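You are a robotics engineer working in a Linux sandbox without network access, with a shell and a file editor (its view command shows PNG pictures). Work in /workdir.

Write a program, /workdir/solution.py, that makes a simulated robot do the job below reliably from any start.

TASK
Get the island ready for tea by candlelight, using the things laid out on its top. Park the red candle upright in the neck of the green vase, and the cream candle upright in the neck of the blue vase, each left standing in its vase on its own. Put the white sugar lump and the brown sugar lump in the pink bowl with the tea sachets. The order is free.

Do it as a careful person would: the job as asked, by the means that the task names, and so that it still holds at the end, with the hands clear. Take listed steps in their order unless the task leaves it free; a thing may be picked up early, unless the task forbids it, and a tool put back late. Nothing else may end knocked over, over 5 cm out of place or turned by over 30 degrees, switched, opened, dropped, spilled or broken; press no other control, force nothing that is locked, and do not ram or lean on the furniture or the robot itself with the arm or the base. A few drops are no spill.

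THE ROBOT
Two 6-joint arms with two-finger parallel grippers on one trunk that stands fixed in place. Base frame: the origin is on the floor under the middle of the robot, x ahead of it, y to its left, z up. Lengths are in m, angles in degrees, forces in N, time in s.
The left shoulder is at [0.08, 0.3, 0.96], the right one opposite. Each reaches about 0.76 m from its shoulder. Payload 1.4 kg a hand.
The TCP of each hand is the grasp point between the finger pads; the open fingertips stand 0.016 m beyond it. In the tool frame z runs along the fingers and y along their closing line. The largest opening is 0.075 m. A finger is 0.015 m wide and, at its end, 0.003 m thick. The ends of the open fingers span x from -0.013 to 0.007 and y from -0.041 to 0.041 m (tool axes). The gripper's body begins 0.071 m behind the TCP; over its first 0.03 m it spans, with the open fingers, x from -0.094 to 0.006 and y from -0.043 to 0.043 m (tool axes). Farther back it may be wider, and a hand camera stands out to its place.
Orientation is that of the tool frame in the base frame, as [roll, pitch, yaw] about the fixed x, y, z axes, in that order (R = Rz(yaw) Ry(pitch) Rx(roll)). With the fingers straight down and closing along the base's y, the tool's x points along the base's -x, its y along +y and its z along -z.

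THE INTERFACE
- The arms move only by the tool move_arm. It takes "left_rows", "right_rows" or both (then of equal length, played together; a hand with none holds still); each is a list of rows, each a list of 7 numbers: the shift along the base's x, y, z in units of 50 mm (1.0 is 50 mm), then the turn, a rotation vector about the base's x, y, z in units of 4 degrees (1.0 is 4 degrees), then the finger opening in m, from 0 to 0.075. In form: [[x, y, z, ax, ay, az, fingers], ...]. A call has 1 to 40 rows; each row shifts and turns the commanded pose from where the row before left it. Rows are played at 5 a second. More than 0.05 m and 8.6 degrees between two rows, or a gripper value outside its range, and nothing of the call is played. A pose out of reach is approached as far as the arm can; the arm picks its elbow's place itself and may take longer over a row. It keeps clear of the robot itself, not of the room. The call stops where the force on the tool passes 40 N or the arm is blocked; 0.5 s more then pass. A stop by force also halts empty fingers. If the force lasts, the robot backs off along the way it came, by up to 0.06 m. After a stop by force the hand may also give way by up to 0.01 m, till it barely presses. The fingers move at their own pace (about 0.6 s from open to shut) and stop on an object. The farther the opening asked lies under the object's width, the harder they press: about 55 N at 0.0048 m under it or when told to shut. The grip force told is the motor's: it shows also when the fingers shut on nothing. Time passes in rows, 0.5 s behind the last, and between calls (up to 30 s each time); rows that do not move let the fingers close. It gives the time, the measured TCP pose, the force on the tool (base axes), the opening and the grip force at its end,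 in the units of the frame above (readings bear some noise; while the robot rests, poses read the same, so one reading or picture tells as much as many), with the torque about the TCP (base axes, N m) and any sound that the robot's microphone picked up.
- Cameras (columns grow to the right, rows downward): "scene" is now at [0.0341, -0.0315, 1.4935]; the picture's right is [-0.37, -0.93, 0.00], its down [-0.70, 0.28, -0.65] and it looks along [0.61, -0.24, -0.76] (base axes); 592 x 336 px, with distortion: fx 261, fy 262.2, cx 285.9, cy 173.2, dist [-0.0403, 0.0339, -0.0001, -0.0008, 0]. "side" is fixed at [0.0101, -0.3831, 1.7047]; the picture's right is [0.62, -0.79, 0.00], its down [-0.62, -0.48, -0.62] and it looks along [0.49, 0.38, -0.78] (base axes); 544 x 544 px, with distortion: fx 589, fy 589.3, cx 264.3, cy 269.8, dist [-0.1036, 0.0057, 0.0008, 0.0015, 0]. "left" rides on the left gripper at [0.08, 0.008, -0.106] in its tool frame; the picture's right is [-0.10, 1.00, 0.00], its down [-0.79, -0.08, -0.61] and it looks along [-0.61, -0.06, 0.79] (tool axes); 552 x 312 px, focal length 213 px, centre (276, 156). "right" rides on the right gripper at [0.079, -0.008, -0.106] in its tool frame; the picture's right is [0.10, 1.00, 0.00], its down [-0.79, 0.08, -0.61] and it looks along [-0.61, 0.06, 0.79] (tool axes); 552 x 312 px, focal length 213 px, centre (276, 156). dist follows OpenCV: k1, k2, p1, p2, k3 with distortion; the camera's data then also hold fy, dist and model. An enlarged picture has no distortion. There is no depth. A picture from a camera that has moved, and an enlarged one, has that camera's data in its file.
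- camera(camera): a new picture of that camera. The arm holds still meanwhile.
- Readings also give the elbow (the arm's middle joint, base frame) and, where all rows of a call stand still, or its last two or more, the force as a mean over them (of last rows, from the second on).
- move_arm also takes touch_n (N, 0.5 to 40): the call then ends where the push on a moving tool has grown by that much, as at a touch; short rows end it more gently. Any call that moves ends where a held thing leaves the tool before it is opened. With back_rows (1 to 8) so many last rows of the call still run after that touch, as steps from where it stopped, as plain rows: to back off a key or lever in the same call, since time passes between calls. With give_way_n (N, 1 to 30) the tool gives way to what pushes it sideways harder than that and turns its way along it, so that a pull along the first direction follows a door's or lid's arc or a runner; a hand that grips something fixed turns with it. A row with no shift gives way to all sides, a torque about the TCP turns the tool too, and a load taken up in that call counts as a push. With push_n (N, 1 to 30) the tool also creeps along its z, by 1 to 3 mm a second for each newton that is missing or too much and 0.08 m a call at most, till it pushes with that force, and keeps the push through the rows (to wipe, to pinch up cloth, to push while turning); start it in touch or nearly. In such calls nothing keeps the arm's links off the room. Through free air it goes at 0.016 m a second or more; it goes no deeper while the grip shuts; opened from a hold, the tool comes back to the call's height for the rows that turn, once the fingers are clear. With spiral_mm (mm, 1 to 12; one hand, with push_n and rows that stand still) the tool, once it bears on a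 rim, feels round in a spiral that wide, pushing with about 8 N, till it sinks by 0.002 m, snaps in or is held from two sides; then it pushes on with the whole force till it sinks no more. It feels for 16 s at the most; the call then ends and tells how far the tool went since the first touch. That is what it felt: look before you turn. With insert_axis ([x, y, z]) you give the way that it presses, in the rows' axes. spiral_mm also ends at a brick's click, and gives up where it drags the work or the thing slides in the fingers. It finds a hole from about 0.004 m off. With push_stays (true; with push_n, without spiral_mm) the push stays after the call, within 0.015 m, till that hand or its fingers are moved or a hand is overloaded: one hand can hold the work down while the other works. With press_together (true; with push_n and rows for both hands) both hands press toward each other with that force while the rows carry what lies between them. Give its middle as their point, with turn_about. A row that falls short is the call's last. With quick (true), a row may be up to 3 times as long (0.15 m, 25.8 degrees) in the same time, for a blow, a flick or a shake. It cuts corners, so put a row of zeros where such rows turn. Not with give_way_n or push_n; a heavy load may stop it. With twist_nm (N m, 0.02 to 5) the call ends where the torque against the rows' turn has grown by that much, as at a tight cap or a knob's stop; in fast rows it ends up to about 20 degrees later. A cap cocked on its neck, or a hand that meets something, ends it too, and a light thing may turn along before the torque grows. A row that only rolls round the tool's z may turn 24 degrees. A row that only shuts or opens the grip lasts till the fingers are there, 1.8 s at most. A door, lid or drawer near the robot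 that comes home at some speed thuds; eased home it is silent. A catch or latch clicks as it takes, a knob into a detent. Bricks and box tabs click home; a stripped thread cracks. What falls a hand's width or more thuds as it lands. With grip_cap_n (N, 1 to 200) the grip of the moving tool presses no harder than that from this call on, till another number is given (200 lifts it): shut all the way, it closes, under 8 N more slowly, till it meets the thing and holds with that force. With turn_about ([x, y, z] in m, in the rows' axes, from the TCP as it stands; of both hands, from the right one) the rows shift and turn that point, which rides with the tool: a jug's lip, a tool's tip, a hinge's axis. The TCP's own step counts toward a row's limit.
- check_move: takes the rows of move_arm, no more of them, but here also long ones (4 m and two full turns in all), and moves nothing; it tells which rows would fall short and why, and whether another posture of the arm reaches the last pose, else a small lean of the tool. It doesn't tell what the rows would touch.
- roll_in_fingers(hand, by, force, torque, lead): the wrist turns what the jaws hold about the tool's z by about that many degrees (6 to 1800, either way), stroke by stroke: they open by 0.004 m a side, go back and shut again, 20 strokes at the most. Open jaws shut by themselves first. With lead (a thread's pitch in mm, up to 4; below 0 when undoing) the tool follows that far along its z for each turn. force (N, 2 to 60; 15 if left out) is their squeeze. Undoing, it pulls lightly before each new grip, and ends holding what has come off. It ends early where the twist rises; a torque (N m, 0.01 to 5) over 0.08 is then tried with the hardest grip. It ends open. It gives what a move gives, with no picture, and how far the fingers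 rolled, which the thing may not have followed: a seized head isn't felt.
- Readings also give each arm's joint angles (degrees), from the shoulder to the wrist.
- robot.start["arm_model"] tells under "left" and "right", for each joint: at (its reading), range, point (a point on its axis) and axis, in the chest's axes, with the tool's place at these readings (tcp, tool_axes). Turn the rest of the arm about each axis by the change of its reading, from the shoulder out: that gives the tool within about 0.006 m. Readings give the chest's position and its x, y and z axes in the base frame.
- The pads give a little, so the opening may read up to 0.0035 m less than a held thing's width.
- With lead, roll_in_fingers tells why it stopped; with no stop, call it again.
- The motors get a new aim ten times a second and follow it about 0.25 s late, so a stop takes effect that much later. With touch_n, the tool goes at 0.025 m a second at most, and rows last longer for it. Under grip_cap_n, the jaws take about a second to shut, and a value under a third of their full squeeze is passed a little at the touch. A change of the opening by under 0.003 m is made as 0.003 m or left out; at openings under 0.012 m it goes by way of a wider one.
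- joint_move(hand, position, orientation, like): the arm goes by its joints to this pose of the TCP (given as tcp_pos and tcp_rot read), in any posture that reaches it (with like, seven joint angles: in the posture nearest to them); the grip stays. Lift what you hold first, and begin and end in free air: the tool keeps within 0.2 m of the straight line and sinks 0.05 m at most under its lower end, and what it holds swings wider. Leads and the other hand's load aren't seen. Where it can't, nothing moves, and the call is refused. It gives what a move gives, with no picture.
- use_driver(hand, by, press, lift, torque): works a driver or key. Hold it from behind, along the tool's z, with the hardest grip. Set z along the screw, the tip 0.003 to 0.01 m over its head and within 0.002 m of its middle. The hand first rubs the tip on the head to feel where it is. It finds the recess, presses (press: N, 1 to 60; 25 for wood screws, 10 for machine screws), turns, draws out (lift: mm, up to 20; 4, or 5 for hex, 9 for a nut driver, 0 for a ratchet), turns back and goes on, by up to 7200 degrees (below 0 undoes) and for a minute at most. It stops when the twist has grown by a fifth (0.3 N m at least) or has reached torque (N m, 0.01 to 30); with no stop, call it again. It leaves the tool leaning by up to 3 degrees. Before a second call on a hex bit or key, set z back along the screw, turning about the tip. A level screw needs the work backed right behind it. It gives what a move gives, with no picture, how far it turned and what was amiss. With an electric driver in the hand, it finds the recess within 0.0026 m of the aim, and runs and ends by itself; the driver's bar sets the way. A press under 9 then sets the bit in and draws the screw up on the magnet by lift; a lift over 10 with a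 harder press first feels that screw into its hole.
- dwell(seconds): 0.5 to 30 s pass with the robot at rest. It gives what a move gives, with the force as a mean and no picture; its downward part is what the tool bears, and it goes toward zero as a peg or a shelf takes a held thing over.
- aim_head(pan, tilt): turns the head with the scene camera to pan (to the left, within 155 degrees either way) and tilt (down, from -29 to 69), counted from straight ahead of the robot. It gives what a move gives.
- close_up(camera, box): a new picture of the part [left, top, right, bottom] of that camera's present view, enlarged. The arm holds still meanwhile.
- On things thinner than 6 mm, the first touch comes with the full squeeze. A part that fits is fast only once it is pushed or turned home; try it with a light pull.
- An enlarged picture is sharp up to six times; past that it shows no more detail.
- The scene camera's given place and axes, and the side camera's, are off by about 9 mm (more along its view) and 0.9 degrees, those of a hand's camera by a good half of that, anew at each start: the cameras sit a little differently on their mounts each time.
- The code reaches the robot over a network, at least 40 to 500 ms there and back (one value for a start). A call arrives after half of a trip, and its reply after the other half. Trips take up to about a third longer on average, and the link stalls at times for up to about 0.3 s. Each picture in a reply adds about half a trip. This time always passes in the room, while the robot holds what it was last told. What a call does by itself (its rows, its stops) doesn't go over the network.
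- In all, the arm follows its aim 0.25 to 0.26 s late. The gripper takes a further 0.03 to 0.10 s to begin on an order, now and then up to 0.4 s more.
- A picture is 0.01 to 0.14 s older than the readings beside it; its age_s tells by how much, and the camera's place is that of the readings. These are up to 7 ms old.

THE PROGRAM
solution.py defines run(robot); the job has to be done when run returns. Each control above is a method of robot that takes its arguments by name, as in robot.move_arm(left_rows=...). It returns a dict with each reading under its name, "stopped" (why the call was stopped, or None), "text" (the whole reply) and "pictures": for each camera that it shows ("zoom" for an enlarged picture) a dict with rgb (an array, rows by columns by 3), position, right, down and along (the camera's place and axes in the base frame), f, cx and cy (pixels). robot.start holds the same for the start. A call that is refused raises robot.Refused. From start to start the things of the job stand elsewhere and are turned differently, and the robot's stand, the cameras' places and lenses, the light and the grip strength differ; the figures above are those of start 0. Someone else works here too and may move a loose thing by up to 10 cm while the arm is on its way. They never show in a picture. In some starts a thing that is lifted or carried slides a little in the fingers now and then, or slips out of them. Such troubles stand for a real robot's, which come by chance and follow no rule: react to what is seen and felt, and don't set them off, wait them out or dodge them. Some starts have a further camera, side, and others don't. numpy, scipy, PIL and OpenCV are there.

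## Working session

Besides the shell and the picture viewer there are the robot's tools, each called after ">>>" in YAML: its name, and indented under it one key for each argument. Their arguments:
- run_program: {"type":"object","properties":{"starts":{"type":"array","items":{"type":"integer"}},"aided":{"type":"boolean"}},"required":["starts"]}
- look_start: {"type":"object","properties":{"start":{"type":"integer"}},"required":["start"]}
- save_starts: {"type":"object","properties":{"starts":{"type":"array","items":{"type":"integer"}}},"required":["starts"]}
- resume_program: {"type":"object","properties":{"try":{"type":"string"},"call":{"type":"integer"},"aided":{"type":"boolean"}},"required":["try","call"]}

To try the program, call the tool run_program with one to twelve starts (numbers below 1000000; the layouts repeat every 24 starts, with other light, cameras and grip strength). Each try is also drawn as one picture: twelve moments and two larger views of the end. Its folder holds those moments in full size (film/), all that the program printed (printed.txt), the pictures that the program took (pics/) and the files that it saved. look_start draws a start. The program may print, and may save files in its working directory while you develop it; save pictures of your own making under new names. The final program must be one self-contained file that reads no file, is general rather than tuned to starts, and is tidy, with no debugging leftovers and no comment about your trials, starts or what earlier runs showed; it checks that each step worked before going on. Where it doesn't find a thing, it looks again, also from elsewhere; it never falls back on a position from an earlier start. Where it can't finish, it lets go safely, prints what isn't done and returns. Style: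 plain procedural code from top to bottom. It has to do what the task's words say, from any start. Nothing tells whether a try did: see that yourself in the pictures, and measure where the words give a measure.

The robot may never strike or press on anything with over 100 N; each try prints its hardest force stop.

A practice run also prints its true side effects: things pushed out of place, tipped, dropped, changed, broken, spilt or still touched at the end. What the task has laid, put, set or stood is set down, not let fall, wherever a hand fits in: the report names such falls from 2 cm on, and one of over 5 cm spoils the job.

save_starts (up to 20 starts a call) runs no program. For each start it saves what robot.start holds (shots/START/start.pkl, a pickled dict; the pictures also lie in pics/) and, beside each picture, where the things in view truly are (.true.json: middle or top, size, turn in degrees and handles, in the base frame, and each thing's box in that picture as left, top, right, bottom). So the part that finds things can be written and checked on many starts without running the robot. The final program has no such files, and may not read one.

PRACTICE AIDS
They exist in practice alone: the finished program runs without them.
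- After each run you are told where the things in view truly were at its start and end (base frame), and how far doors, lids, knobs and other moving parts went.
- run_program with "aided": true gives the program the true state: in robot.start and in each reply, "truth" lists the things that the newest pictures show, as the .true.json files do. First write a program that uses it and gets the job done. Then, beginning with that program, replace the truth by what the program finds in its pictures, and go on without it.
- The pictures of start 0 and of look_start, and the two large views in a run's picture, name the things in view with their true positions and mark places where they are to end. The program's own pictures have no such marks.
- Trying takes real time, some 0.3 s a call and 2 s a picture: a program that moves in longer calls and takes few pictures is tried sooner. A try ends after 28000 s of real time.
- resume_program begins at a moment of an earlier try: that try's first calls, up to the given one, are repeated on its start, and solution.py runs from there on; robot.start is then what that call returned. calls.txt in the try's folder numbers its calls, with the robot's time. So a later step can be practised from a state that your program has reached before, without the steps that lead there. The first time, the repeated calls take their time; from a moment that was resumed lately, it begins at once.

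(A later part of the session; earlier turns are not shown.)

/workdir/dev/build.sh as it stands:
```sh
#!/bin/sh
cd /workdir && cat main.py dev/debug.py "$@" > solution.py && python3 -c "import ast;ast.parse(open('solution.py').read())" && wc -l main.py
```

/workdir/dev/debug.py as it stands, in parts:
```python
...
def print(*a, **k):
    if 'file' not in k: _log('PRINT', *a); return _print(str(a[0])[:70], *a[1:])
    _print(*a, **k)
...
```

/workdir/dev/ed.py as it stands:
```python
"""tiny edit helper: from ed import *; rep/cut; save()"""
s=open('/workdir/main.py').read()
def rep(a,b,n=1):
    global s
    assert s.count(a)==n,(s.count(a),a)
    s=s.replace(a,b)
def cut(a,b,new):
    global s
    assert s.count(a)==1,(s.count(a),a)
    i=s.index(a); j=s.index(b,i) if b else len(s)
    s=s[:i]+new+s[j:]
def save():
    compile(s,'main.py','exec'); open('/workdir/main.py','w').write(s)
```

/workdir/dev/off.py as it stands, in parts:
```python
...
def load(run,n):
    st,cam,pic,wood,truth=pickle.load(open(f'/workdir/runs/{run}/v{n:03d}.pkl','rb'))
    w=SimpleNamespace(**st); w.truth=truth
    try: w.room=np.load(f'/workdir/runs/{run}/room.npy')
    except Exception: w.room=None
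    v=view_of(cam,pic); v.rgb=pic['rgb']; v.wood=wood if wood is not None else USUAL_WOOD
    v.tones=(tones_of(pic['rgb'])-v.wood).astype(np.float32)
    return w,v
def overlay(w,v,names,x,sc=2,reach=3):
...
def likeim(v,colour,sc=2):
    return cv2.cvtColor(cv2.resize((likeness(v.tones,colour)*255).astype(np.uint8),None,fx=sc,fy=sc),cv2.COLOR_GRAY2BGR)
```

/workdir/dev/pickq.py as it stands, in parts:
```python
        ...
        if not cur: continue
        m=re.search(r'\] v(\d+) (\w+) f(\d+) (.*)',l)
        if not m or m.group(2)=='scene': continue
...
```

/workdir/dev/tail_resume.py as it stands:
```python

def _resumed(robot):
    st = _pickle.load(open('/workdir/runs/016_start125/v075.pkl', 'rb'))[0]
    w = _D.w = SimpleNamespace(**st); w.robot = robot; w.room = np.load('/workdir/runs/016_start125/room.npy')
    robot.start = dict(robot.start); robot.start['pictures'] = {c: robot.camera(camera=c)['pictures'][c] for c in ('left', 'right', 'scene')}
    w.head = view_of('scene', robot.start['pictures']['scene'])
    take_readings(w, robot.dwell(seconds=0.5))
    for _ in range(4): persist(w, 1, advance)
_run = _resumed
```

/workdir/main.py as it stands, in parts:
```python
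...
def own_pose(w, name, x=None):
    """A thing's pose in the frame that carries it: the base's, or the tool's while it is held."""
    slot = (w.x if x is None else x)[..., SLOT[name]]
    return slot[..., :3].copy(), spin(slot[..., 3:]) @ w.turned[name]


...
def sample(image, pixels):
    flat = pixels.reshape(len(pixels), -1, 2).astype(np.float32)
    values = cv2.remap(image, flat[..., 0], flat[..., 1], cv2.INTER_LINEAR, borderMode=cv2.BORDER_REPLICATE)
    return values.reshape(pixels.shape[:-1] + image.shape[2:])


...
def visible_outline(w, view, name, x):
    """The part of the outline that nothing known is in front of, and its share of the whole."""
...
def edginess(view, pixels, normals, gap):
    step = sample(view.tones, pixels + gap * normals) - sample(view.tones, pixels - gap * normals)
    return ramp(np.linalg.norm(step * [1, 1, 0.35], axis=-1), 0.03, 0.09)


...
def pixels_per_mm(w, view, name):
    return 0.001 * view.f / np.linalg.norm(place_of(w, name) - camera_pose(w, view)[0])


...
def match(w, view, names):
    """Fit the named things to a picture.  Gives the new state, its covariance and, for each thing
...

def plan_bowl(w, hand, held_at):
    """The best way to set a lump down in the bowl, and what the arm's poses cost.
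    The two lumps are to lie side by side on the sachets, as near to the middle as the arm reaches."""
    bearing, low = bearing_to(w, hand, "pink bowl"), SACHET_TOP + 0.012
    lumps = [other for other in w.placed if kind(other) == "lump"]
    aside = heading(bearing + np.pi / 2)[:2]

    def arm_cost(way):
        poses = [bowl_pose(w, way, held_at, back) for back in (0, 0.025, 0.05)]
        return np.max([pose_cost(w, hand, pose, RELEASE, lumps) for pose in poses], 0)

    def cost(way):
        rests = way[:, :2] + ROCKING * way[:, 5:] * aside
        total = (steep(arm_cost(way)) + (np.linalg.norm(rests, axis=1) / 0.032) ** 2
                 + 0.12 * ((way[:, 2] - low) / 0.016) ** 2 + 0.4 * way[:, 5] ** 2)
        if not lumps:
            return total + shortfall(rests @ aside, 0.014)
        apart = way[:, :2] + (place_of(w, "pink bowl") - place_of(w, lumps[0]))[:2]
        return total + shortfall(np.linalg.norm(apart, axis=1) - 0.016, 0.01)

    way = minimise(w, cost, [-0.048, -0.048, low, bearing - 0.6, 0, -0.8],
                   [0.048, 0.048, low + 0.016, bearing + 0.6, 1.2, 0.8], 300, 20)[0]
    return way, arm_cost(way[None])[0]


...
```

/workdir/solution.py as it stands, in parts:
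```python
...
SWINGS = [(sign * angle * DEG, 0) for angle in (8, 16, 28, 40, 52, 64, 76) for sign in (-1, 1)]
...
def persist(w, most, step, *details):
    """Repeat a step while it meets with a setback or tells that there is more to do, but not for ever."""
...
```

```bash
cd /workdir
dev/build.sh; for r in 015_start142 016_start143 015_start140 016_start126; do echo $r; awk '/>> deliver . *.*brown lump/{f=1} /AT GOAL brown/{print; f=0} f' runs/$r/log.txt | sed 's/ cpu[0-9]*\]/]/; s/\(blue vase\|green vase\|cream candle\|red candle\) [0-9.]* at \[[^]]*\];\? \?//g' | grep -v "route\|>>" | cut -c1-175; done 2>&1 | head -70
```

```text
1570 main.py
015_start142
[c103 t219]   plan_bowl right [ -9.9 -12.8  82. ] [ 2.9 13.  27.9] 0.31
[c104 t227]    move right 26 q [29.2, 33.5, 0.0, 68.7, 35.1, 76.1, 9.8] F [1.5, 0.4, 1.5] w 0.0149 59.1   
[c105 t233]    move right 26 q [21.9, 57.2, 0.0, 38.9, 8.7, 109.2, 33.5] F [1.2, 1.1, 1.3] w 0.0149 59.3   
[c106 t233] v47 scene f605 pink bowl 1.00 at [776.7 -46.9 910.2]; 
[c107 t233] v48 right f213 pink bowl 0.96 at [776.4 -47.2 910.2] 
[c108 t233] v49 scene f1258 pink bowl 0.95 at [776.4 -47.2 910.2] 
[c109 t237]    move right 10 q [20.7, 61.8, 0.0, 37.0, 6.5, 109.3, 33.8] F [-7.7, -1.9, -0.1] w 0.0149 58.8   
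[c109 t237]    glide asked [-1.2  5.1 -2.8 -2.5 -0.1  0.3] miss [-0.3 -2.3 -1.8] dq [-0.2 -0.1  0.   0.6  0.   0. ] lead [-0.1  1.3 -1.5  0.2  0.2  0.1]
[c110 t237] v50 right f213 pink bowl 0.83 at [776.4 -47.  910.2] 
[c111 t237] v51 scene f1258 pink bowl 0.95 at [776.4 -47.  910.2] 
[c112 t240]    move right 7 q [20.7, 65.1, 0.0, 34.1, 5.8, 109.3, 33.8] F [-5.5, -1.9, 0.8] w 0.0149 59.2   
[c112 t240]    glide asked [ 0.   3.5 -3.  -0.9 -0.4  0. ] miss [ 0.6 -1.4  0.6] dq [-0.1  0.3 -0.8  0.7  0.2  0. ] lead [-0.1  1.6 -1.7  0.1 -0.1  0.2]
[c113 t242]    move right 5 q [20.7, 65.1, 0.0, 33.7, 6.2, 109.3, 33.8] F [-5.4, -2.0, -0.5] w 0.025 0.0   
[c114 t244]    move right 9 q [21.0, 59.6, 0.0, 37.9, 7.9, 109.3, 33.9] F [6.3, 1.6, 0.2] w 0.025 0.0   
[c114 t244]    glide asked [ 0.6 -7.7  4.9  2.7  0.4  0.1] miss [  6.2  -2.1 -16.7] dq [-0.4  2.1 -0.6 -1.  -0.2  0. ] lead [ 0.2 -0.8 -0.3  0.4  0.1  0.2]
[c115 t251]    move right 23 q [-16.3, 11.4, 0.0, 49.7, 43.8, 87.8, 16.1] F [-5.1, 1.5, -8.5] w 0.025 0.0   
[c116 t256]    move right 22 q [-70.5, -15.2, 0.0, 75.5, 75.4, 91.2, 1.6] F [1.7, -0.6, 1.8] w 0.025 0.0   
[c117 t256] v52 scene f1258 pink bowl 0.94 at [776.4 -47.  910.2] 
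[c117 t256] AT GOAL brown lump True at [766.3 -63.8 971.2]
016_start143
[c117 t220]   plan_bowl right [-10.9 -18.2  81.9] [-1.  13.9 26.9] 0.13
[c118 t227]    move right 23 q [28.8, 30.0, 0.0, 75.1, 19.5, 92.4, 8.3] F [-1.9, -1.4, -0.3] w 0.015 50.2   
[c119 t232]    move right 22 q [22.5, 57.3, 0.0, 37.0, 10.9, 111.8, 31.1] F [-3.9, -1.6, -1.5] w 0.015 50.1   
[c120 t232] v55 scene f606 pink bowl 1.00 at [779.4 -62.7 910.5]; 
[c121 t232] v56 right f213 pink bowl 0.89 at [779.1 -62.8 910.5] 
[c122 t232] v57 scene f1444 pink bowl 0.91 at [779.  -62.8 910.5] 
[c123 t236]    move right 10 q [21.3, 60.7, 0.0, 36.8, 7.4, 112.1, 31.1] F [-3.2, -0.4, 0.7] w 0.015 50.2   
[c123 t236]    glide asked [-1.3  3.9 -0.4 -3.7 -0.1 -0.4] miss [-0.6 -0.8  3. ] dq [ 0.1 -0.2 -0.2  0.4  0.6  0.3] lead [-0.3  0.7  0.2 -0.7 -0.2 -0.3]
[c124 t236] v58 right f213 pink bowl 0.84 at [779.3 -62.1 910.5] 
[c125 t236] v59 scene f1444 pink bowl 0.92 at [779.3 -62.1 910.5] 
[c126 t239]    move right 7 q [20.9, 64.3, 0.0, 34.6, 6.3, 112.0, 31.1] F [-3.8, -1.3, 0.8] w 0.015 50.2   
[c126 t239]    glide asked [-0.5  3.4 -2.3 -1.2 -0.7 -0.3] miss [ 1.1 -2.5 -2.8] dq [-0.1  0.5 -0.5  0.3  0.5  0.3] lead [-0.2  0.6  0.1 -0.7 -0.6 -0.6]
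[c127 t240]    move right 3 q [20.8, 64.3, 0.0, 34.5, 6.2, 111.0, 30.7] F [-0.6, 0.1, 0.8] w 0.015 49.8   
[c127 t240]    glide asked [ 0.1 -0.5  0.5 -0.3 -0.5 -0.3] miss [ 1.2 -0.7 -2.6] dq [-0.2  0.6 -0.7  0.3 -0.4 -0.1] lead [-0.1  0.   0.7 -1.  -0.2 -0.5]
[c128 t241]    move right 3 q [20.9, 64.2, 0.0, 35.8, 5.1, 111.1, 30.7] F [3.9, 0.8, 0.7] w 0.015 49.9   
[c128 t241]    glide asked [ 0.2 -0.6  0.7 -0.3  0.4  0.1] miss [ 0.9 -0.1 -6.5] dq [-0.1  0.3  0.9 -1.  -0.4 -0.1] lead [ 0.  -0.2 -0.1  0.   0.2 -0.4]
[c129 t243]    move right 4 q [21.0, 64.2, 0.0, 35.4, 5.8, 111.6, 30.8] F [1.4, 0.1, -1.5] w 0.015 49.8   
[c129 t243]    glide asked [ 0.1 -0.3 -0.9  1.   0.4  0.1] miss [ 0.4 -0.7 -6.5] dq [-0.   0.4  0.2 -0.1  0.1 -0. ] lead [ 0.  -0.7 -0.3  0.1  0.1 -0.3]
[c130 t244]    move right 4 q [21.0, 64.3, 0.0, 33.7, 7.1, 111.5, 30.8] F [-2.4, -0.8, -1.8] w 0.015 50.1   
[c130 t244]    glide asked [ 0.  -0.4 -0.2  0.1 -0.1  0. ] miss [ 0.6 -0.6  0.8] dq [-0.   0.6 -1.6  1.2  0.1 -0.1] lead [ 0.  -1.3  1.3 -1.  -0.1 -0.2]
[c131 t246]    move right 5 q [21.0, 63.9, 0.0, 34.9, 6.1, 111.5, 30.8] F [7.1, 2.6, 0.1] w 0.025 0.0   
[c132 t249]    move right 9 q [21.7, 57.6, 0.0, 37.3, 10.3, 112.0, 30.8] F [4.1, 0.7, -1.2] w 0.025 0.0   
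[c132 t249]    glide asked [ 0.7 -6.8  2.5  4.4  0.5  0.2] miss [ 1.3 -1.4 -4.3] dq [-0.2  0.4  0.  -0.2 -0.1 -0.2] lead [ 0.1 -1.3  0.   0.1 -0.  -0.1]
[c133 t255]    move right 23 q [-18.8, 22.0, 0.0, 43.7, 30.6, 92.6, 17.4] F [8.1, -1.1, 7.2] w 0.025 0.1   
[c134 t261]    move right 23 q [-68.9, -15.0, 0.0, 74.9, 74.7, 91.0, -1.1] F [1.9, -1.1, 2.4] w 0.025 0.1   
[c135 t261] v60 scene f1444 pink bowl 0.93 at [779.2 -61.9 910.5] 
[c135 t261] AT GOAL brown lump True at [772.  -82.1 971.5]
015_start140
[c106 t212]   plan_bowl right [-16.8 -10.4  79.2] [ 15.4  18.5 -12.2] 0.05
[c107 t222]    move right 36 q [3.3, 35.5, 0.0, 56.4, 23.8, 63.7, 55.7] F [-2.1, -0.3, -3.5] w 0.015 51.0   
[c108 t230]    move right 35 q [21.0, 54.7, 0.0, 38.2, 14.7, 94.9, -10.7] F [-7.1, -3.5, -2.0] w 0.015 51.0   
[c109 t230] v47 scene f599 pink bowl 1.00 at [765.8 -48.2 910.2]; 
[c110 t230] v48 right f213 pink bowl 0.81 at [765.7 -48.2 910.2] 
[c111 t230] v49 scene f1328 pink bowl 0.94 at [765.8 -48.2 910.2] 
[c112 t233]    move right 9 q [20.8, 59.3, 0.0, 36.6, 10.8, 95.4, -10.8] F [-9.0, -3.9, -1.5] w 0.015 50.8   
[c112 t233]    glide asked [-0.4  4.6 -1.7 -3.7  0.3 -0.4] miss [ 0.   1.  -0.1] dq [ 0.1  0.1 -0.1 -0.1  0.1  0.3] lead [-0.1  0.9 -0.8  0.   0.3 -0.6]
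[c113 t233] v50 right f213 pink bowl 0.56 at [765.8 -48.  910.2] 
[c114 t233] v51 scene f1328 pink bowl 0.93 at [765.8 -48.1 910.2] 
[c115 t235]    move right 6 q [20.6, 62.1, 0.0, 35.1, 9.7, 95.4, -11.6] F [-7.9, -2.0, -1.2] w 0.015 50.7   
[c115 t235]    glide asked [-0.4  2.7 -1.5 -1.1 -0.2 -0.5] miss [ 0.5 -0.2 -0.6] dq [ 0.   0.2 -0.2  0.1  0.  -0.4] lead [-0.3  0.9 -0.8  0.1  0.1 -0.2]
[c116 t238]    move right 5 q [20.7, 62.1, 0.0, 34.9, 9.8, 95.4, -11.6] F [-0.3, -0.4, -0.3] w 0.025 0.0   
[c117 t241]    move right 9 q [20.6, 57.0, 0.0, 37.0, 13.6, 95.4, -11.6] F [2.5, 0.5, -1.5] w 0.025 0.0   
[c117 t241]    glide asked [ 0.1 -6.7  2.1  4.5  0.1  0.4] miss [  4.9  -1.9 -14.8] dq [-0.3  1.7 -0.3 -0.7  0.  -0.5] lead [-0.2 -0.9 -0.3  0.6  0.1  0.2]
[c118 t247]    move right 23 q [-20.4, 22.3, 0.0, 47.9, 51.3, 74.1, 10.7] F [5.0, -2.4, 2.1] w 0.025 0.0   
[c119 t252]    move right 23 q [-70.2, -15.1, 0.0, 74.5, 73.6, 89.9, -0.5] F [1.7, -1.4, 2.3] w 0.025 0.0   
[c120 t252] v52 scene f1328 pink bowl 0.94 at [765.8 -48.  910.2] 
[c120 t252] AT GOAL brown lump True at [756.2 -63.1 971.2]
016_start126
[c107 t207]   plan_bowl right [-10.6 -12.9  73.4] [15.9 21.8 -0.6] 0.02
```

```bash
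cd /workdir/dev; cat > /tmp/t2.py <<'EOF'
import sys,re,glob,inspect; sys.path.insert(0,'/workdir/dev')
from off import *
import main as M
src=inspect.getsource(M.plan_bowl)
exec(src.replace('def plan_bowl','def pb2').replace('0.12 * ((way[:, 2] - low) / 0.016) ** 2','0.5 * ((way[:, 2] - low) / 0.016) ** 4'),M.__dict__)
for run in '015_start142 016_start143 015_start140 015_start135 015_start122 015_start133 015_start139 015_start141 015_start121 016_start126 015_start123'.split():
    L=open(f'/workdir/runs/{run}/log.txt').read().splitlines()
    for i,l in enumerate(L):
        m=re.search(r'>> put_in_bowl (\w+) (.*)',l)
        if not m: continue
        n=next(int(re.search(r'\] v(\d+)',x).group(1)) for x in L[i:] if re.search(r'\] v(\d+)',x))
        w,v=load(run,n); hand,name=m.groups(); out=[]
        for f in (M.plan_bowl,M.pb2):
            way,c=f(w,hand,own_pose(w,name)[0]); out.append(f'{(way[:3]*1000).round()} {np.degrees(way[3:]).round()} {c:.2f}')
        print(run,name[:5],*out,sep=' | ')
EOF
python /tmp/t2.py
```

```text
015_start142 | white | [-12.   0.  82.] [ 7. 13. 29.] 0.22 | [-20.  10.  78.] [ 24.  14. -17.] 0.28
015_start142 | brown | [-13. -11.  82.] [ 5. 14. 25.] 0.29 | [-20.  -5.  78.] [ 19.  15. -15.] 0.24
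016_start143 | white | [-16.  12.  82.] [ 22.  13. -21.] 0.16 | [-15.   0.  77.] [ 8. 15. 25.] 0.33
016_start143 | brown | [-11. -19.  82.] [-1. 14. 27.] 0.13 | [-21. -14.  75.] [ 14.  17. -14.] 0.10
015_start140 | white | [-17.  12.  81.] [ 22.  15. -19.] 0.07 | [-15.  12.  77.] [ 25.  15. -18.] 0.21
015_start140 | brown | [-17. -10.  80.] [ 16.  19. -13.] 0.04 | [-17. -10.  76.] [ 16.  19. -11.] 0.10
015_start135 | white | [-11.   1.  82.] [ 7. 14. 28.] 0.16 | [-14.  13.  78.] [ 24.  14. -19.] 0.26
015_start135 | brown | [-24.  -7.  81.] [ 17.  19. -13.] 0.02 | [-24.  -8.  77.] [17. 20. -9.] 0.08
015_start122 | white | [-12.   7.  82.] [-9. 12. 22.] 0.32 | [-15.   8.  80.] [-10.  13.  18.] 0.40
015_start122 | brown | [-14. -10.  82.] [-12.  12.  20.] 0.35 | [-24.  -7.  78.] [ 0. 14. 14.] 0.40
015_start133 | white | [-14.  19.  82.] [  2.  15. -22.] 0.30 | [-16.   8.  77.] [-10.  15.  15.] 0.39
015_start133 | brown | [-11. -16.  82.] [-12.  13.  20.] 0.26 | [-16. -14.  78.] [-14.  14.  15.] 0.39
015_start139 | white | [-1. 12. 74.] [ 1. 25.  0.] 0.00 | [-1. 12. 73.] [ 7. 25. -0.] 0.01
015_start139 | brown | [ -1. -15.  76.] [-22.  23.  17.] 0.02 | [ -3. -14.  75.] [-20.  24.  10.] 0.03
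015_start141 | white | [-1. 12. 73.] [ 3. 25. -0.] 0.00 | [-1. 12. 73.] [ 0. 25.  0.] 0.00
015_start141 | brown | [ -1. -10.  73.] [-2. 25. 10.] 0.00 | [ -1. -10.  72.] [ 1. 25.  8.] 0.00
015_start121 | white | [-3. 12. 73.] [-1. 23.  1.] 0.00 | [-2.  8. 74.] [-17.  22.  14.] 0.03
015_start121 | brown | [ -0. -18.  78.] [-3. 23. 22.] 0.02 | [ -1. -18.  76.] [ 0. 22. 17.] 0.04
016_start126 | white | [-11.  14.  77.] [ 18.  19. -16.] 0.01 | [-12.  13.  75.] [ 18.  20. -14.] 0.02
016_start126 | brown | [ -4. -16.  77.] [ 4. 21. 23.] 0.01 | [-11. -13.  73.] [16. 22. -0.] 0.02
015_start123 | white | [-14.  13.  78.] [ 20.  17. -17.] 0.05 | [-13.  13.  75.] [ 21.  17. -17.] 0.10
015_start123 | brown | [ -7. -15.  80.] [ 6. 17. 24.] 0.11 | [-12. -14.  76.] [ 18.  19. -15.] 0.08
```

```bash
cd /workdir/dev; python - <<'EOF'
from ed import *
rep('0.12 * ((way[:, 2] - low) / 0.016) ** 2','0.5 * ((way[:, 2] - low) / 0.016) ** 4')
save()
EOF
./build.sh; tail -3 ../solution.py | cut -c1-100; rm -rf ../runs/012* ../runs/013*
```

```text
1570 main.py
def check_load(w, hand, name, *a):
    p0, R0 = own_pose(w, name); _D.quiet = True; _check_load(w, hand, name, *a); _D.quiet = False; p
    _log(f'check_load v{_D.n}', name, p0 * 1000, '->', p * 1000, 'turn', np.degrees(Rotation.from_ma
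```

>>> run_program:
  starts: [217,218,229,231,235,236,237,238,239,221,234,228]
  aided: false

```text
start 217: the program ran to its end; ended at 541 s after 290 calls; force stops 0; side effects: none; picture: runs/019_start217/film.png
truly, at the start (base frame, m): dinner candle middle [0.495, -0.34, 0.92], turned -180.0 degrees; vase top [0.55, -0.45, 0.914], turned -180.0 degrees; dinner candle middle [0.495, -0.26, 0.92], turned -180.0 degrees; sugar lump middle [0.441, -0.119, 0.917], turned 39.0 degrees; tea bowl middle [0.768, -0.305, 0.955], turned 180.0 degrees; brown sugar lump middle [0.4, -0.568, 0.917], turned 147.0 degrees; vase middle [0.55, -0.45, 0.99], turned -180.0 degrees; vase middle [0.55, -0.16, 0.99], turned -180.0 degrees; near island cupboard door middle [0.375, -0.375, 0.508], turned to 0.0 degrees (shut 0.0, open 100.0)
truly, at the end (base frame, m): dinner candle middle [0.552, -0.45, 1.019], turned -141.0 degrees; vase top [0.55, -0.45, 0.914], turned 180.0 degrees; dinner candle middle [0.549, -0.161, 1.019], turned -89.0 degrees; sugar lump middle [0.766, -0.292, 0.975], turned -89.0 degrees; tea bowl middle [0.768, -0.305, 0.955], turned 180.0 degrees; brown sugar lump middle [0.755, -0.318, 0.972], turned 50.0 degrees
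truly, parts that move: near island cupboard door turns from 0 (shut) to 100 (open) degrees: 0 at the start, 0 to 0 on the way, 0 at the end; rear left hob knob turns from 0 (shut) to 150 (open) degrees: 0 at the start, 0 to 0 on the way, 0 at the end
calls 290 pics 129 t 540.2 cpu 47

start 218: the program ran to its end; ended at 575 s after 312 calls; force stops 0; side effects: none; picture: runs/019_start218/film.png
truly, at the start (base frame, m): dinner candle middle [0.545, 0.21, 0.92], turned -180.0 degrees; dinner candle middle [0.545, 0.29, 0.92], turned -180.0 degrees; sugar lump middle [0.447, 0.34, 0.917], turned 157.0 degrees; tea bowl middle [0.818, 0.245, 0.955], turned 180.0 degrees; brown sugar lump middle [0.445, 0.104, 0.917], turned 78.0 degrees; rear left hob knob middle [0.497, -0.455, 0.928], turned to 0.0 degrees (shut 0.0, open 150.0); front left hob knob middle [0.497, -0.525, 0.928], turned to 0.0 degrees (shut 0.0, open 150.0); vase middle [0.6, 0.39, 0.99], turned -180.0 degrees; front left burner cap middle [0.64, -0.365, 0.941], turned -180.0 degrees; rear right hob knob middle [0.497, -0.595, 0.928], turned to 0.0 degrees (shut 0.0, open 150.0); vase middle [0.6, 0.1, 0.99], turned -180.0 degrees; top island drawer middle [0.619, -0.52, 0.761], slid to 0.0 (shut 0.0, open 0.445); front right hob knob middle [0.497, -0.665, 0.928], turned to 0.0 degrees (shut 0.0, open 150.0); near island cupboard door middle [0.425, 0.175, 0.508], turned to 0.0 degrees (shut 0.0, open 100.0); left pan support middle [0.74, -0.365, 0.942], turned -90.0 degrees
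truly, at the end (base frame, m): dinner candle middle [0.599, 0.101, 1.019], turned -125.0 degrees; dinner candle middle [0.599, 0.389, 1.019], turned -155.0 degrees; sugar lump middle [0.793, 0.256, 0.973], turned 47.0 degrees; tea bowl middle [0.818, 0.245, 0.955], turned 180.0 degrees; brown sugar lump middle [0.795, 0.238, 0.972], turned 74.0 degrees; rear right hob knob middle [0.497, -0.595, 0.928], turned to 0.0 degrees (shut 0.0, open 150.0); front left hob knob middle [0.497, -0.525, 0.928], turned to 0.0 degrees (shut 0.0, open 150.0); front right hob knob middle [0.497, -0.665, 0.928], turned to 0.0 degrees (shut 0.0, open 150.0); rear left hob knob middle [0.497, -0.455, 0.928], turned to 0.0 degrees (shut 0.0, open 150.0)
truly, parts that move: rear left hob knob turns from 0 (shut) to 150 (open) degrees: 0 at the start, 0 to 0 on the way, 0 at the end; front left hob knob turns from 0 (shut) to 150 (open) degrees: 0 at the start, 0 to 0 on the way, 0 at the end; rear right hob knob turns from 0 (shut) to 150 (open) degrees: 0 at the start, 0 to 0 on the way, 0 at the end; top island drawer slides from 0 (shut) to 445 (open) mm: 0 at the start, 0 to 0 on the way, 0 at the end; front right hob knob turns from 0 (shut) to 150 (open) degrees: 0 at the start, 0 to 0 on the way, 0 at the end; near island cupboard door turns from 0 (shut) to 100 (open) degrees: 0 at the start, 0 to 0 on the way, 0 at the end
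setback: the red candle moved
setback: the red candle has slipped out of the fingers
calls 312 pics 147 t 574.4 cpu 47

start 229: the program ran to its end; ended at 539 s after 278 calls; force stops 0; side effects: none; picture: runs/019_start229/film.png
truly, at the start (base frame, m): dinner candle middle [0.545, 0.21, 0.92], turned -180.0 degrees; vase top [0.6, 0.1, 0.914], turned -180.0 degrees; dinner candle middle [0.545, 0.29, 0.92], turned -180.0 degrees; vase top [0.6, 0.39, 0.914], turned -180.0 degrees; sugar lump middle [0.423, 0.395, 0.917], turned -159.0 degrees; tea bowl middle [0.818, 0.245, 0.955], turned 180.0 degrees; brown sugar lump middle [0.439, -0.006, 0.917], turned -126.0 degrees; rear left hob knob middle [0.497, -0.455, 0.928], turned to 0.0 degrees (shut 0.0, open 150.0); front left hob knob middle [0.497, -0.525, 0.928], turned to 0.0 degrees (shut 0.0, open 150.0); vase middle [0.6, 0.39, 0.99], turned -180.0 degrees; front left burner cap middle [0.64, -0.365, 0.941], turned -180.0 degrees; vase middle [0.6, 0.1, 0.99], turned -180.0 degrees; top island drawer middle [0.619, -0.52, 0.761], slid to 0.0 (shut 0.0, open 0.445); near island cupboard door middle [0.425, 0.175, 0.508], turned to 0.0 degrees (shut 0.0, open 100.0); left pan support middle [0.74, -0.365, 0.942], turned -90.0 degrees
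truly, at the end (base frame, m): dinner candle middle [0.6, 0.1, 1.019], turned -129.0 degrees; vase top [0.6, 0.1, 0.914], turned -180.0 degrees; dinner candle middle [0.599, 0.39, 1.019], turned -101.0 degrees; vase top [0.6, 0.39, 0.914], turned -180.0 degrees; sugar lump middle [0.794, 0.255, 0.973], turned 49.0 degrees; tea bowl middle [0.818, 0.245, 0.955], turned 180.0 degrees; brown sugar lump middle [0.804, 0.232, 0.972], turned -101.0 degrees; rear right hob knob middle [0.497, -0.595, 0.928], turned to 0.0 degrees (shut 0.0, open 150.0); front left hob knob middle [0.497, -0.525, 0.928], turned to 0.0 degrees (shut 0.0, open 150.0); front right hob knob middle [0.497, -0.665, 0.928], turned to 0.0 degrees (shut 0.0, open 150.0); rear left hob knob middle [0.497, -0.455, 0.928], turned to 0.0 degrees (shut 0.0, open 150.0)
truly, parts that move: rear left hob knob turns from 0 (shut) to 150 (open) degrees: 0 at the start, 0 to 0 on the way, 0 at the end; front left hob knob turns from 0 (shut) to 150 (open) degrees: 0 at the start, 0 to 0 on the way, 0 at the end; top island drawer slides from 0 (shut) to 445 (open) mm: 0 at the start, 0 to 0 on the way, 0 at the end; near island cupboard door turns from 0 (shut) to 100 (open) degrees: 0 at the start, 0 to 0 on the way, 0 at the end; rear right hob knob turns from 0 (shut) to 150 (open) degrees: 0 at the start, 0 to 0 on the way, 0 at the end; front right hob knob turns from 0 (shut) to 150 (open) degrees: 0 at the start, 0 to 0 on the way, 0 at the end
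setback: the red candle moved
calls 278 pics 139 t 538.2 cpu 50

start 231: the program ran to its end; ended at 612 s after 310 calls; force stops 0; side effects: none; picture: runs/019_start231/film.png
truly, at the start (base frame, m): dinner candle middle [0.495, -0.09, 0.92], turned -180.0 degrees; dinner candle middle [0.495, -0.01, 0.92], turned -180.0 degrees; vase top [0.55, 0.09, 0.914], turned -180.0 degrees; sugar lump middle [0.449, 0.077, 0.917], turned -31.0 degrees; tea bowl middle [0.768, -0.055, 0.955], turned 180.0 degrees; brown sugar lump middle [0.407, -0.282, 0.917], turned 76.0 degrees; vase middle [0.55, 0.09, 0.99], turned -180.0 degrees; vase middle [0.55, -0.2, 0.99], turned -180.0 degrees; rear left hob knob middle [0.447, -0.755, 0.928], turned to 0.0 degrees (shut 0.0, open 150.0); front left burner cap middle [0.59, -0.665, 0.941], turned -180.0 degrees
truly, at the end (base frame, m): dinner candle middle [0.552, -0.2, 1.019], turned -117.0 degrees; dinner candle middle [0.55, 0.09, 1.019], turned -83.0 degrees; vase top [0.55, 0.09, 0.914], turned 180.0 degrees; sugar lump middle [0.762, -0.044, 0.973], turned -51.0 degrees; tea bowl middle [0.768, -0.055, 0.955], turned 180.0 degrees; brown sugar lump middle [0.741, -0.077, 0.969], turned 121.0 degrees; rear left hob knob middle [0.447, -0.755, 0.928], turned to 0.0 degrees (shut 0.0, open 150.0)
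truly, parts that move: rear left hob knob turns from 0 (shut) to 150 (open) degrees: 0 at the start, 0 to 0 on the way, 0 at the end
setback: the cream candle is not where it was
calls 310 pics 141 t 611.4 cpu 63

start 235: the program ran to its end; ended at 612 s after 306 calls; force stops 0; side effects: none; picture: runs/019_start235/film.png
truly, at the start (base frame, m): dinner candle middle [0.59, 0.11, 0.92], turned -135.0 degrees; dinner candle middle [0.534, 0.166, 0.92], turned -135.0 degrees; sugar lump middle [0.421, 0.113, 0.917], turned 146.0 degrees; tea bowl middle [0.759, 0.327, 0.955], turned -135.0 degrees; brown sugar lump middle [0.665, -0.112, 0.917], turned -96.0 degrees; vase middle [0.502, 0.276, 0.99], turned -135.0 degrees
truly, at the end (base frame, m): dinner candle middle [0.707, 0.073, 1.019], turned -128.0 degrees; dinner candle middle [0.502, 0.276, 1.019], turned -130.0 degrees; sugar lump middle [0.752, 0.344, 0.975], turned 95.0 degrees; tea bowl middle [0.759, 0.327, 0.955], turned -135.0 degrees; brown sugar lump middle [0.756, 0.315, 0.973], turned -85.0 degrees
truly, parts that move: near island cupboard door turns from 0 (shut) to 100 (open) degrees: 0 at the start, 0 to 0 on the way, 0 at the end
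calls 306 pics 125 t 611.9 cpu 51

start 236: the program ran to its end; ended at 687 s after 309 calls; force stops 0; side effects: none; picture: runs/019_start236/film.png
truly, at the start (base frame, m): dinner candle middle [0.495, -0.09, 0.92], turned -180.0 degrees; dinner candle middle [0.495, -0.01, 0.92], turned -180.0 degrees; sugar lump middle [0.402, 0.154, 0.917], turned -25.0 degrees; tea bowl middle [0.768, -0.055, 0.955], turned 180.0 degrees; brown sugar lump middle [0.529, -0.29, 0.917], turned 59.0 degrees; vase middle [0.55, 0.09, 0.99], turned -180.0 degrees; vase middle [0.55, -0.2, 0.99], turned -180.0 degrees; front left burner cap middle [0.59, -0.665, 0.941], turned -180.0 degrees
truly, at the end (base frame, m): dinner candle middle [0.549, -0.2, 1.019], turned -140.0 degrees; dinner candle middle [0.551, 0.094, 1.019], turned -147.0 degrees; sugar lump middle [0.765, -0.041, 0.973], turned -55.0 degrees; tea bowl middle [0.768, -0.055, 0.955], turned -180.0 degrees; brown sugar lump middle [0.76, -0.065, 0.973], turned 50.0 degrees; rear left hob knob middle [0.447, -0.755, 0.928], turned to 0.0 degrees (shut 0.0, open 150.0)
truly, parts that move: rear left hob knob turns from 0 (shut) to 150 (open) degrees: 0 at the start, 0 to 0 on the way, 0 at the end; front left hob knob turns from 0 (shut) to 150 (open) degrees: 0 at the start, 0 to 0 on the way, 0 at the end
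setback: the cream candle has slipped out of the fingers
calls 309 pics 142 t 685.3 cpu 58

start 237: the program ran to its end; ended at 857 s after 390 calls; force stops 0; side effects: none; picture: runs/019_start237/film.png
truly, at the start (base frame, m): dinner candle middle [0.59, 0.11, 0.92], turned -135.0 degrees; dinner candle middle [0.534, 0.166, 0.92], turned -135.0 degrees; sugar lump middle [0.428, 0.207, 0.917], turned -172.0 degrees; tea bowl middle [0.759, 0.327, 0.955], turned -135.0 degrees; brown sugar lump middle [0.599, -0.004, 0.917], turned -90.0 degrees; vase middle [0.502, 0.276, 0.99], turned -135.0 degrees
truly, at the end (base frame, m): dinner candle middle [0.713, 0.068, 1.019], turned -114.0 degrees; dinner candle middle [0.51, 0.274, 1.019], turned -93.0 degrees; sugar lump middle [0.764, 0.333, 0.974], turned -85.0 degrees; tea bowl middle [0.759, 0.327, 0.955], turned -135.0 degrees; brown sugar lump middle [0.761, 0.314, 0.972], turned -103.0 degrees
truly, parts that move: near island cupboard door turns from 0 (shut) to 100 (open) degrees: 0 at the start, 0 to 0 on the way, 0 at the end
setback: the cream candle is not where it was
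calls 390 pics 148 t 855.0 cpu 58

start 238: the program ran to its end; ended at 628 s after 339 calls; force stops 0; side effects: none; picture: runs/019_start238/film.png
truly, at the start (base frame, m): dinner candle middle [0.495, -0.09, 0.92], turned -180.0 degrees; vase top [0.55, -0.2, 0.914], turned -180.0 degrees; dinner candle middle [0.495, -0.01, 0.92], turned -180.0 degrees; vase top [0.55, 0.09, 0.914], turned -180.0 degrees; sugar lump middle [0.414, 0.135, 0.917], turned -63.0 degrees; tea bowl middle [0.768, -0.055, 0.955], turned 180.0 degrees; brown sugar lump middle [0.397, -0.241, 0.917], turned 132.0 degrees; vase middle [0.55, 0.09, 0.99], turned -180.0 degrees; vase middle [0.55, -0.2, 0.99], turned -180.0 degrees; rear left hob knob middle [0.447, -0.755, 0.928], turned to 0.0 degrees (shut 0.0, open 150.0); front left burner cap middle [0.59, -0.665, 0.941], turned -180.0 degrees
truly, at the end (base frame, m): dinner candle middle [0.551, -0.2, 1.019], turned -119.0 degrees; dinner candle middle [0.552, 0.089, 1.019], turned -64.0 degrees; vase top [0.55, 0.09, 0.914], turned 180.0 degrees; sugar lump middle [0.756, -0.047, 0.973], turned -59.0 degrees; tea bowl middle [0.768, -0.055, 0.955], turned 180.0 degrees; brown sugar lump middle [0.748, -0.067, 0.972], turned 50.0 degrees; rear left hob knob middle [0.447, -0.755, 0.928], turned to 0.0 degrees (shut 0.0, open 150.0)
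truly, parts that move: rear left hob knob turns from 0 (shut) to 150 (open) degrees: 0 at the start, 0 to 0 on the way, 0 at the end; front left hob knob turns from 0 (shut) to 150 (open) degrees: 0 at the start, 0 to 0 on the way, 0 at the end
setback: the red candle has slipped out of the fingers
setback: the red candle has slipped out of the fingers
setback: the cream candle has slipped out of the fingers
calls 339 pics 146 t 627.4 cpu 59

start 239: the program ran to its end; ended at 645 s after 290 calls; force stops 0; side effects: none; picture: runs/019_start239/film.png
truly, at the start (base frame, m): dinner candle middle [0.495, -0.09, 0.92], turned -180.0 degrees; dinner candle middle [0.495, -0.01, 0.92], turned -180.0 degrees; vase top [0.55, 0.09, 0.914], turned -180.0 degrees; sugar lump middle [0.422, 0.118, 0.917], turned 0.0 degrees; tea bowl middle [0.768, -0.055, 0.955], turned 180.0 degrees; brown sugar lump middle [0.479, -0.186, 0.917], turned -59.0 degrees; vase middle [0.55, 0.09, 0.99], turned -180.0 degrees; vase middle [0.55, -0.2, 0.99], turned -180.0 degrees; front left burner cap middle [0.59, -0.665, 0.941], turned -180.0 degrees
truly, at the end (base frame, m): dinner candle middle [0.551, -0.2, 1.019], turned -107.0 degrees; dinner candle middle [0.552, 0.091, 1.019], turned -72.0 degrees; vase top [0.55, 0.09, 0.914], turned 180.0 degrees; sugar lump middle [0.762, -0.046, 0.973], turned -59.0 degrees; tea bowl middle [0.768, -0.055, 0.955], turned -180.0 degrees; brown sugar lump middle [0.76, -0.066, 0.972], turned -95.0 degrees; rear left hob knob middle [0.447, -0.755, 0.928], turned to 0.0 degrees (shut 0.0, open 150.0)
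truly, parts that move: rear left hob knob turns from 0 (shut) to 150 (open) degrees: 0 at the start, 0 to 0 on the way, 0 at the end
calls 290 pics 129 t 643.5 cpu 55

start 221: the program ran to its end; ended at 688 s after 311 calls; force stops 0; side effects: none; picture: runs/019_start221/film.png
truly, at the start (base frame, m): dinner candle middle [0.495, -0.14, 0.92], turned -180.0 degrees; dinner candle middle [0.495, -0.06, 0.92], turned -180.0 degrees; vase top [0.55, 0.04, 0.914], turned -180.0 degrees; sugar lump middle [0.392, 0.09, 0.917], turned 39.0 degrees; tea bowl middle [0.768, -0.105, 0.955], turned 180.0 degrees; brown sugar lump middle [0.478, -0.241, 0.917], turned -127.0 degrees; vase middle [0.55, -0.25, 0.99], turned -180.0 degrees; vase middle [0.55, 0.04, 0.99], turned -180.0 degrees; near island cupboard door middle [0.375, -0.175, 0.508], turned to 0.0 degrees (shut 0.0, open 100.0)
truly, at the end (base frame, m): dinner candle middle [0.552, -0.249, 1.019], turned -108.0 degrees; dinner candle middle [0.551, 0.039, 1.019], turned -129.0 degrees; vase top [0.55, 0.04, 0.914], turned 180.0 degrees; sugar lump middle [0.764, -0.094, 0.973], turned 25.0 degrees; tea bowl middle [0.768, -0.105, 0.955], turned 180.0 degrees; brown sugar lump middle [0.77, -0.113, 0.972], turned -97.0 degrees
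truly, parts that move: near island cupboard door turns from 0 (shut) to 100 (open) degrees: 0 at the start, 0 to 0 on the way, 0 at the end; rear left hob knob turns from 0 (shut) to 150 (open) degrees: 0 at the start, 0 to 0 on the way, 0 at the end
setback: the red candle has slipped out of the fingers
calls 311 pics 142 t 686.8 cpu 62

start 234: the program ran to its end; ended at 812 s after 398 calls; force stops 0; side effects: none; picture: runs/019_start234/film.png
truly, at the start (base frame, m): dinner candle middle [0.495, -0.14, 0.92], turned -180.0 degrees; dinner candle middle [0.495, -0.06, 0.92], turned -180.0 degrees; sugar lump middle [0.438, 0.08, 0.917], turned 2.0 degrees; tea bowl middle [0.768, -0.105, 0.955], turned 180.0 degrees; brown sugar lump middle [0.454, -0.187, 0.917], turned 107.0 degrees; vase middle [0.55, -0.25, 0.99], turned -180.0 degrees; vase middle [0.55, 0.04, 0.99], turned -180.0 degrees; near island cupboard door middle [0.375, -0.175, 0.508], turned to 0.0 degrees (shut 0.0, open 100.0)
truly, at the end (base frame, m): dinner candle middle [0.548, -0.25, 1.019], turned -90.0 degrees; dinner candle middle [0.551, 0.039, 1.019], turned -64.0 degrees; sugar lump middle [0.771, -0.094, 0.974], turned 28.0 degrees; tea bowl middle [0.768, -0.105, 0.955], turned 180.0 degrees; brown sugar lump middle [0.75, -0.119, 0.972], turned 113.0 degrees
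truly, parts that move: near island cupboard door turns from 0 (shut) to 100 (open) degrees: 0 at the start, 0 to 0 on the way, 0 at the end; rear left hob knob turns from 0 (shut) to 150 (open) degrees: 0 at the start, 0 to 0 on the way, 0 at the end
setback: the white lump is not where it was
setback: the white lump is not where it was
setback: the white lump is not where it was
setback: the white lump is not where it was
setback: the white lump is not where it was
setback: the white lump is not where it was
calls 398 pics 183 t 811.1 cpu 65

start 228: the program ran to its end; ended at 592 s after 322 calls; force stops 0; side effects: none; picture: runs/019_start228/film.png
truly, at the start (base frame, m): dinner candle middle [0.495, -0.14, 0.92], turned -180.0 degrees; dinner candle middle [0.495, -0.06, 0.92], turned -180.0 degrees; vase top [0.55, 0.04, 0.914], turned -180.0 degrees; sugar lump middle [0.484, -0.093, 0.917], turned 56.0 degrees; tea bowl middle [0.768, -0.105, 0.955], turned 180.0 degrees; brown sugar lump middle [0.414, -0.266, 0.917], turned 97.0 degrees; vase middle [0.55, -0.25, 0.99], turned -180.0 degrees; vase middle [0.55, 0.04, 0.99], turned -180.0 degrees; near island cupboard door middle [0.375, -0.175, 0.508], turned to 0.0 degrees (shut 0.0, open 100.0)
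truly, at the end (base frame, m): dinner candle middle [0.55, -0.25, 1.019], turned -163.0 degrees; dinner candle middle [0.553, 0.041, 1.019], turned -124.0 degrees; vase top [0.55, 0.04, 0.914], turned -180.0 degrees; sugar lump middle [0.757, -0.099, 0.974], turned -130.0 degrees; tea bowl middle [0.768, -0.105, 0.955], turned -180.0 degrees; brown sugar lump middle [0.765, -0.124, 0.973], turned 50.0 degrees
truly, parts that move: near island cupboard door turns from 0 (shut) to 100 (open) degrees: 0 at the start, 0 to 0 on the way, 0 at the end; rear left hob knob turns from 0 (shut) to 150 (open) degrees: 0 at the start, 0 to 0 on the way, 0 at the end
setback: the red candle has slipped out of the fingers
setback: the cream candle moved
calls 322 pics 149 t 591.2 cpu 63
```

```bash
cd /workdir; cp main.py dev/main_019.py
r=runs/019_start234; grep -v "   glide\|   move\|route" $r/log.txt | sed 's/ cpu[0-9]*\]/]/; s/\(blue vase\|pink bowl\|green vase\|cream candle\|red candle\|brown lump\) [0-9.]* at \[[^]]*\];\? \?//g' | awk '/>> fetch/{n++} n>=1 && n<=3' | cut -c1-170 | head -48; grep "white lump 0\|PRINT" $r/log.txt | grep " right f\| left f\|PRINT" | sed 's/.*\] \(v[0-9]* [a-z]* f[0-9]*\).*white lump \([0-9.]*\).*/\1 \2/; s/.*PRINT.*/--/' | tr '\n' ';'
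```

```text
[c55 t126] >> fetch
[c56 t126] v29 scene f617 white lump 0.97 at [443.1  76.8 916.9]; 
[c56 t126] plan_pick white lump 0.21 right [ 6.9 -0.  11.3] q[51. 43. 61. 49. 28. 43.] cpu 0.6
[c56 t126] >> pick right white lump
[c59 t139] v30 scene f617 white lump 0.96 at [443.3  76.7 916.9] 
[c60 t139] v31 right f213 white lump 1.00 at [443.3  77.4 916.9] 
[c61 t139] v32 right f432 white lump 0.98 at [443.4  77.5 916.9] 
[c64 t146] v33 right f579 white lump 0.46 at [443.5  77.7 916.9] 
[c67 t151] v34 right f640 MISSED white lump 0.41
[c68 t151] v35 scene f1420  
[c68 t151] PRINT setback: the white lump is not where it was
[c70 t157] >> find white lump
[c72 t157] find white lump in v36 True [(37, 1.0), (37, 0.68), (37, 1.0)] at [443.9  77.9 917. ]
[c72 t157] >> fetch
[c73 t157] v38 scene f617 white lump 0.93 at [444.   77.8 917. ] 
[c73 t157] plan_pick white lump 0.21 right [ 6.9 -0.  11.3] q[50. 43. 61. 48. 27. 41.] cpu 0.6
[c73 t157] >> pick right white lump
[c76 t163] v39 scene f617 white lump 0.94 at [444.1  77.8 917. ] 
[c77 t163] v40 right f213 white lump 1.00 at [444.1  77.4 917. ] 
[c78 t163] v41 right f453 white lump 0.97 at [444.1  77.4 917. ] 
[c81 t169] v42 right f553 white lump 0.47 at [444.2  77.5 917. ] 
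[c85 t175] v43 right f633 MISSED white lump 0.42
[c86 t175] v44 scene f1417  
[c86 t175] PRINT setback: the white lump is not where it was
[c88 t181] >> find white lump
[c90 t181] find white lump in v45 True [(46, 0.96), (46, 0.96), (46, 1.0)] at [444.2  77.5 917. ]
[c90 t181] >> fetch
[c91 t181] v47 scene f617 white lump 0.96 at [444.4  77.6 917. ] 
[c91 t181] plan_pick white lump 0.22 right [-0.  -6.9 11.3] q[51. 44. 60. 50. 28. 43.] cpu 0.7
[c91 t181] >> pick right white lump
[c93 t186] v48 scene f617 white lump 0.96 at [444.5  77.6 917. ] 
[c94 t186] v49 right f213 white lump 0.97 at [444.4  77.4 917. ] 
[c95 t186] v50 right f427 white lump 0.97 at [444.4  77.4 917. ] 
[c99 t194] v51 right f540 white lump 0.51 at [444.4  77.5 917. ] 
[c101 t197] v52 right f640 MISSED white lump 0.43
[c102 t197] v53 scene f1420  
[c102 t197] PRINT setback: the white lump is not where it was
[c104 t202] >> find white lump
[c106 t202] find white lump in v54 True [(55, 1.0), (55, 0.91), (55, 0.97)] at [444.5  77.5 917. ]
v25 right f213 0.90;v26 right f213 0.75;v27 right f213 0.97;v32 right f432 0.98;v33 right f579 0.46;v34 right f640 0.41;--;v41 right f453 0.97;v42 right f553 0.47;v43 right f633 0.42;--;v49 right f213 0.97;v50 right f427 0.97;v51 right f540 0.51;v52 right f640 0.43;--;v58 right f213 0.97;v59 right f419 0.98;v60 right f566 0.48;v61 right f653 0.41;--;v67 right f213 0.97;v68 right f424 0.97;v69 right f558 0.58;v70 right f653 0.41;--;v76 right f213 0.97;v77 right f435 0.97;v78 right f540 0.49;v79 right f646 0.44;--;v85 right f213 0.97;v86 right f446 0.97;v87 right f537 0.96;v88 right f620 0.47;
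```

```bash
cd /workdir/dev; cat > /tmp/t3.py <<'EOF'
import sys; sys.path.insert(0,'/workdir/dev')
from off import *
ims=[]
for n in (32,33,34,88):
    w,v=load('019_start234',n); name='white lump'
    x,cov,q=match(w,v,[name]); local,px,nm,sh=visible_outline(w,v,name,x)
    c=px.mean(0).astype(int); a,b=max(c[0]-70,0),max(c[1]-70,0)
    o=overlay(w,v,[name],x,sc=2)[2*b:2*b+280,2*a:2*a+280]; raw=cv2.resize(v.rgb[b:b+140,a:a+140,::-1],None,fx=2,fy=2); lk=likeim(v,'white')[2*b:2*b+280,2*a:2*a+280]
    pad=lambda i: cv2.copyMakeBorder(i,0,280-i.shape[0],0,280-i.shape[1],cv2.BORDER_CONSTANT)
    ims.append(np.vstack([pad(raw),pad(o),pad(lk)]))
    inner=sample(v.tones,(px-4*nm)[:,None])[:,0]; outer=sample(v.tones,(px+5*nm)[:,None])[:,0]
    print(n,q,round(sh,2),'wood',v.wood,'inner',np.median(inner,0),'outer',np.median(outer,0),'edg',np.percentile(edginess(v,px[:,None],nm[:,None],1.5),[25,50,75]),np.percentile(edginess(v,px[:,None],nm[:,None],3),[25,50,75]),pixels_per_mm(w,v,name))
cv2.imwrite('/tmp/m1.png',np.hstack(ims))
EOF
python /tmp/t3.py
```

```text
32 {'white lump': np.float64(0.9836065573770492)} 1.0 wood [ 0.163 -0.05   4.979] inner [-0.144  0.068  0.285] outer [ 0.019 -0.007 -0.212] edg [1. 1. 1.] [1. 1. 1.] 2.3388927395395274
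33 {'white lump': np.float64(0.9431818181818182)} 1.0 wood [ 0.164 -0.05   5.003] inner [-0.141  0.079  0.268] outer [ 0.002  0.005 -0.117] edg [0.864 1.    1.   ] [1. 1. 1.] 3.7629700952772462
34 {'white lump': np.float64(0.9509803921568627)} 0.99 wood [ 0.167 -0.053  4.876] inner [-0.148  0.094  0.176] outer [ 0.003  0.002 -0.127] edg [0.093 1.    1.   ] [0.391 1.    1.   ] 4.490820166350568
88 {'white lump': np.float64(0.97)} 1.0 wood [ 0.168 -0.052  4.944] inner [-0.151  0.095  0.208] outer [-0.001  0.007 -0.175] edg [0.017 1.    1.   ] [1. 1. 1.] 4.328039358517606
```

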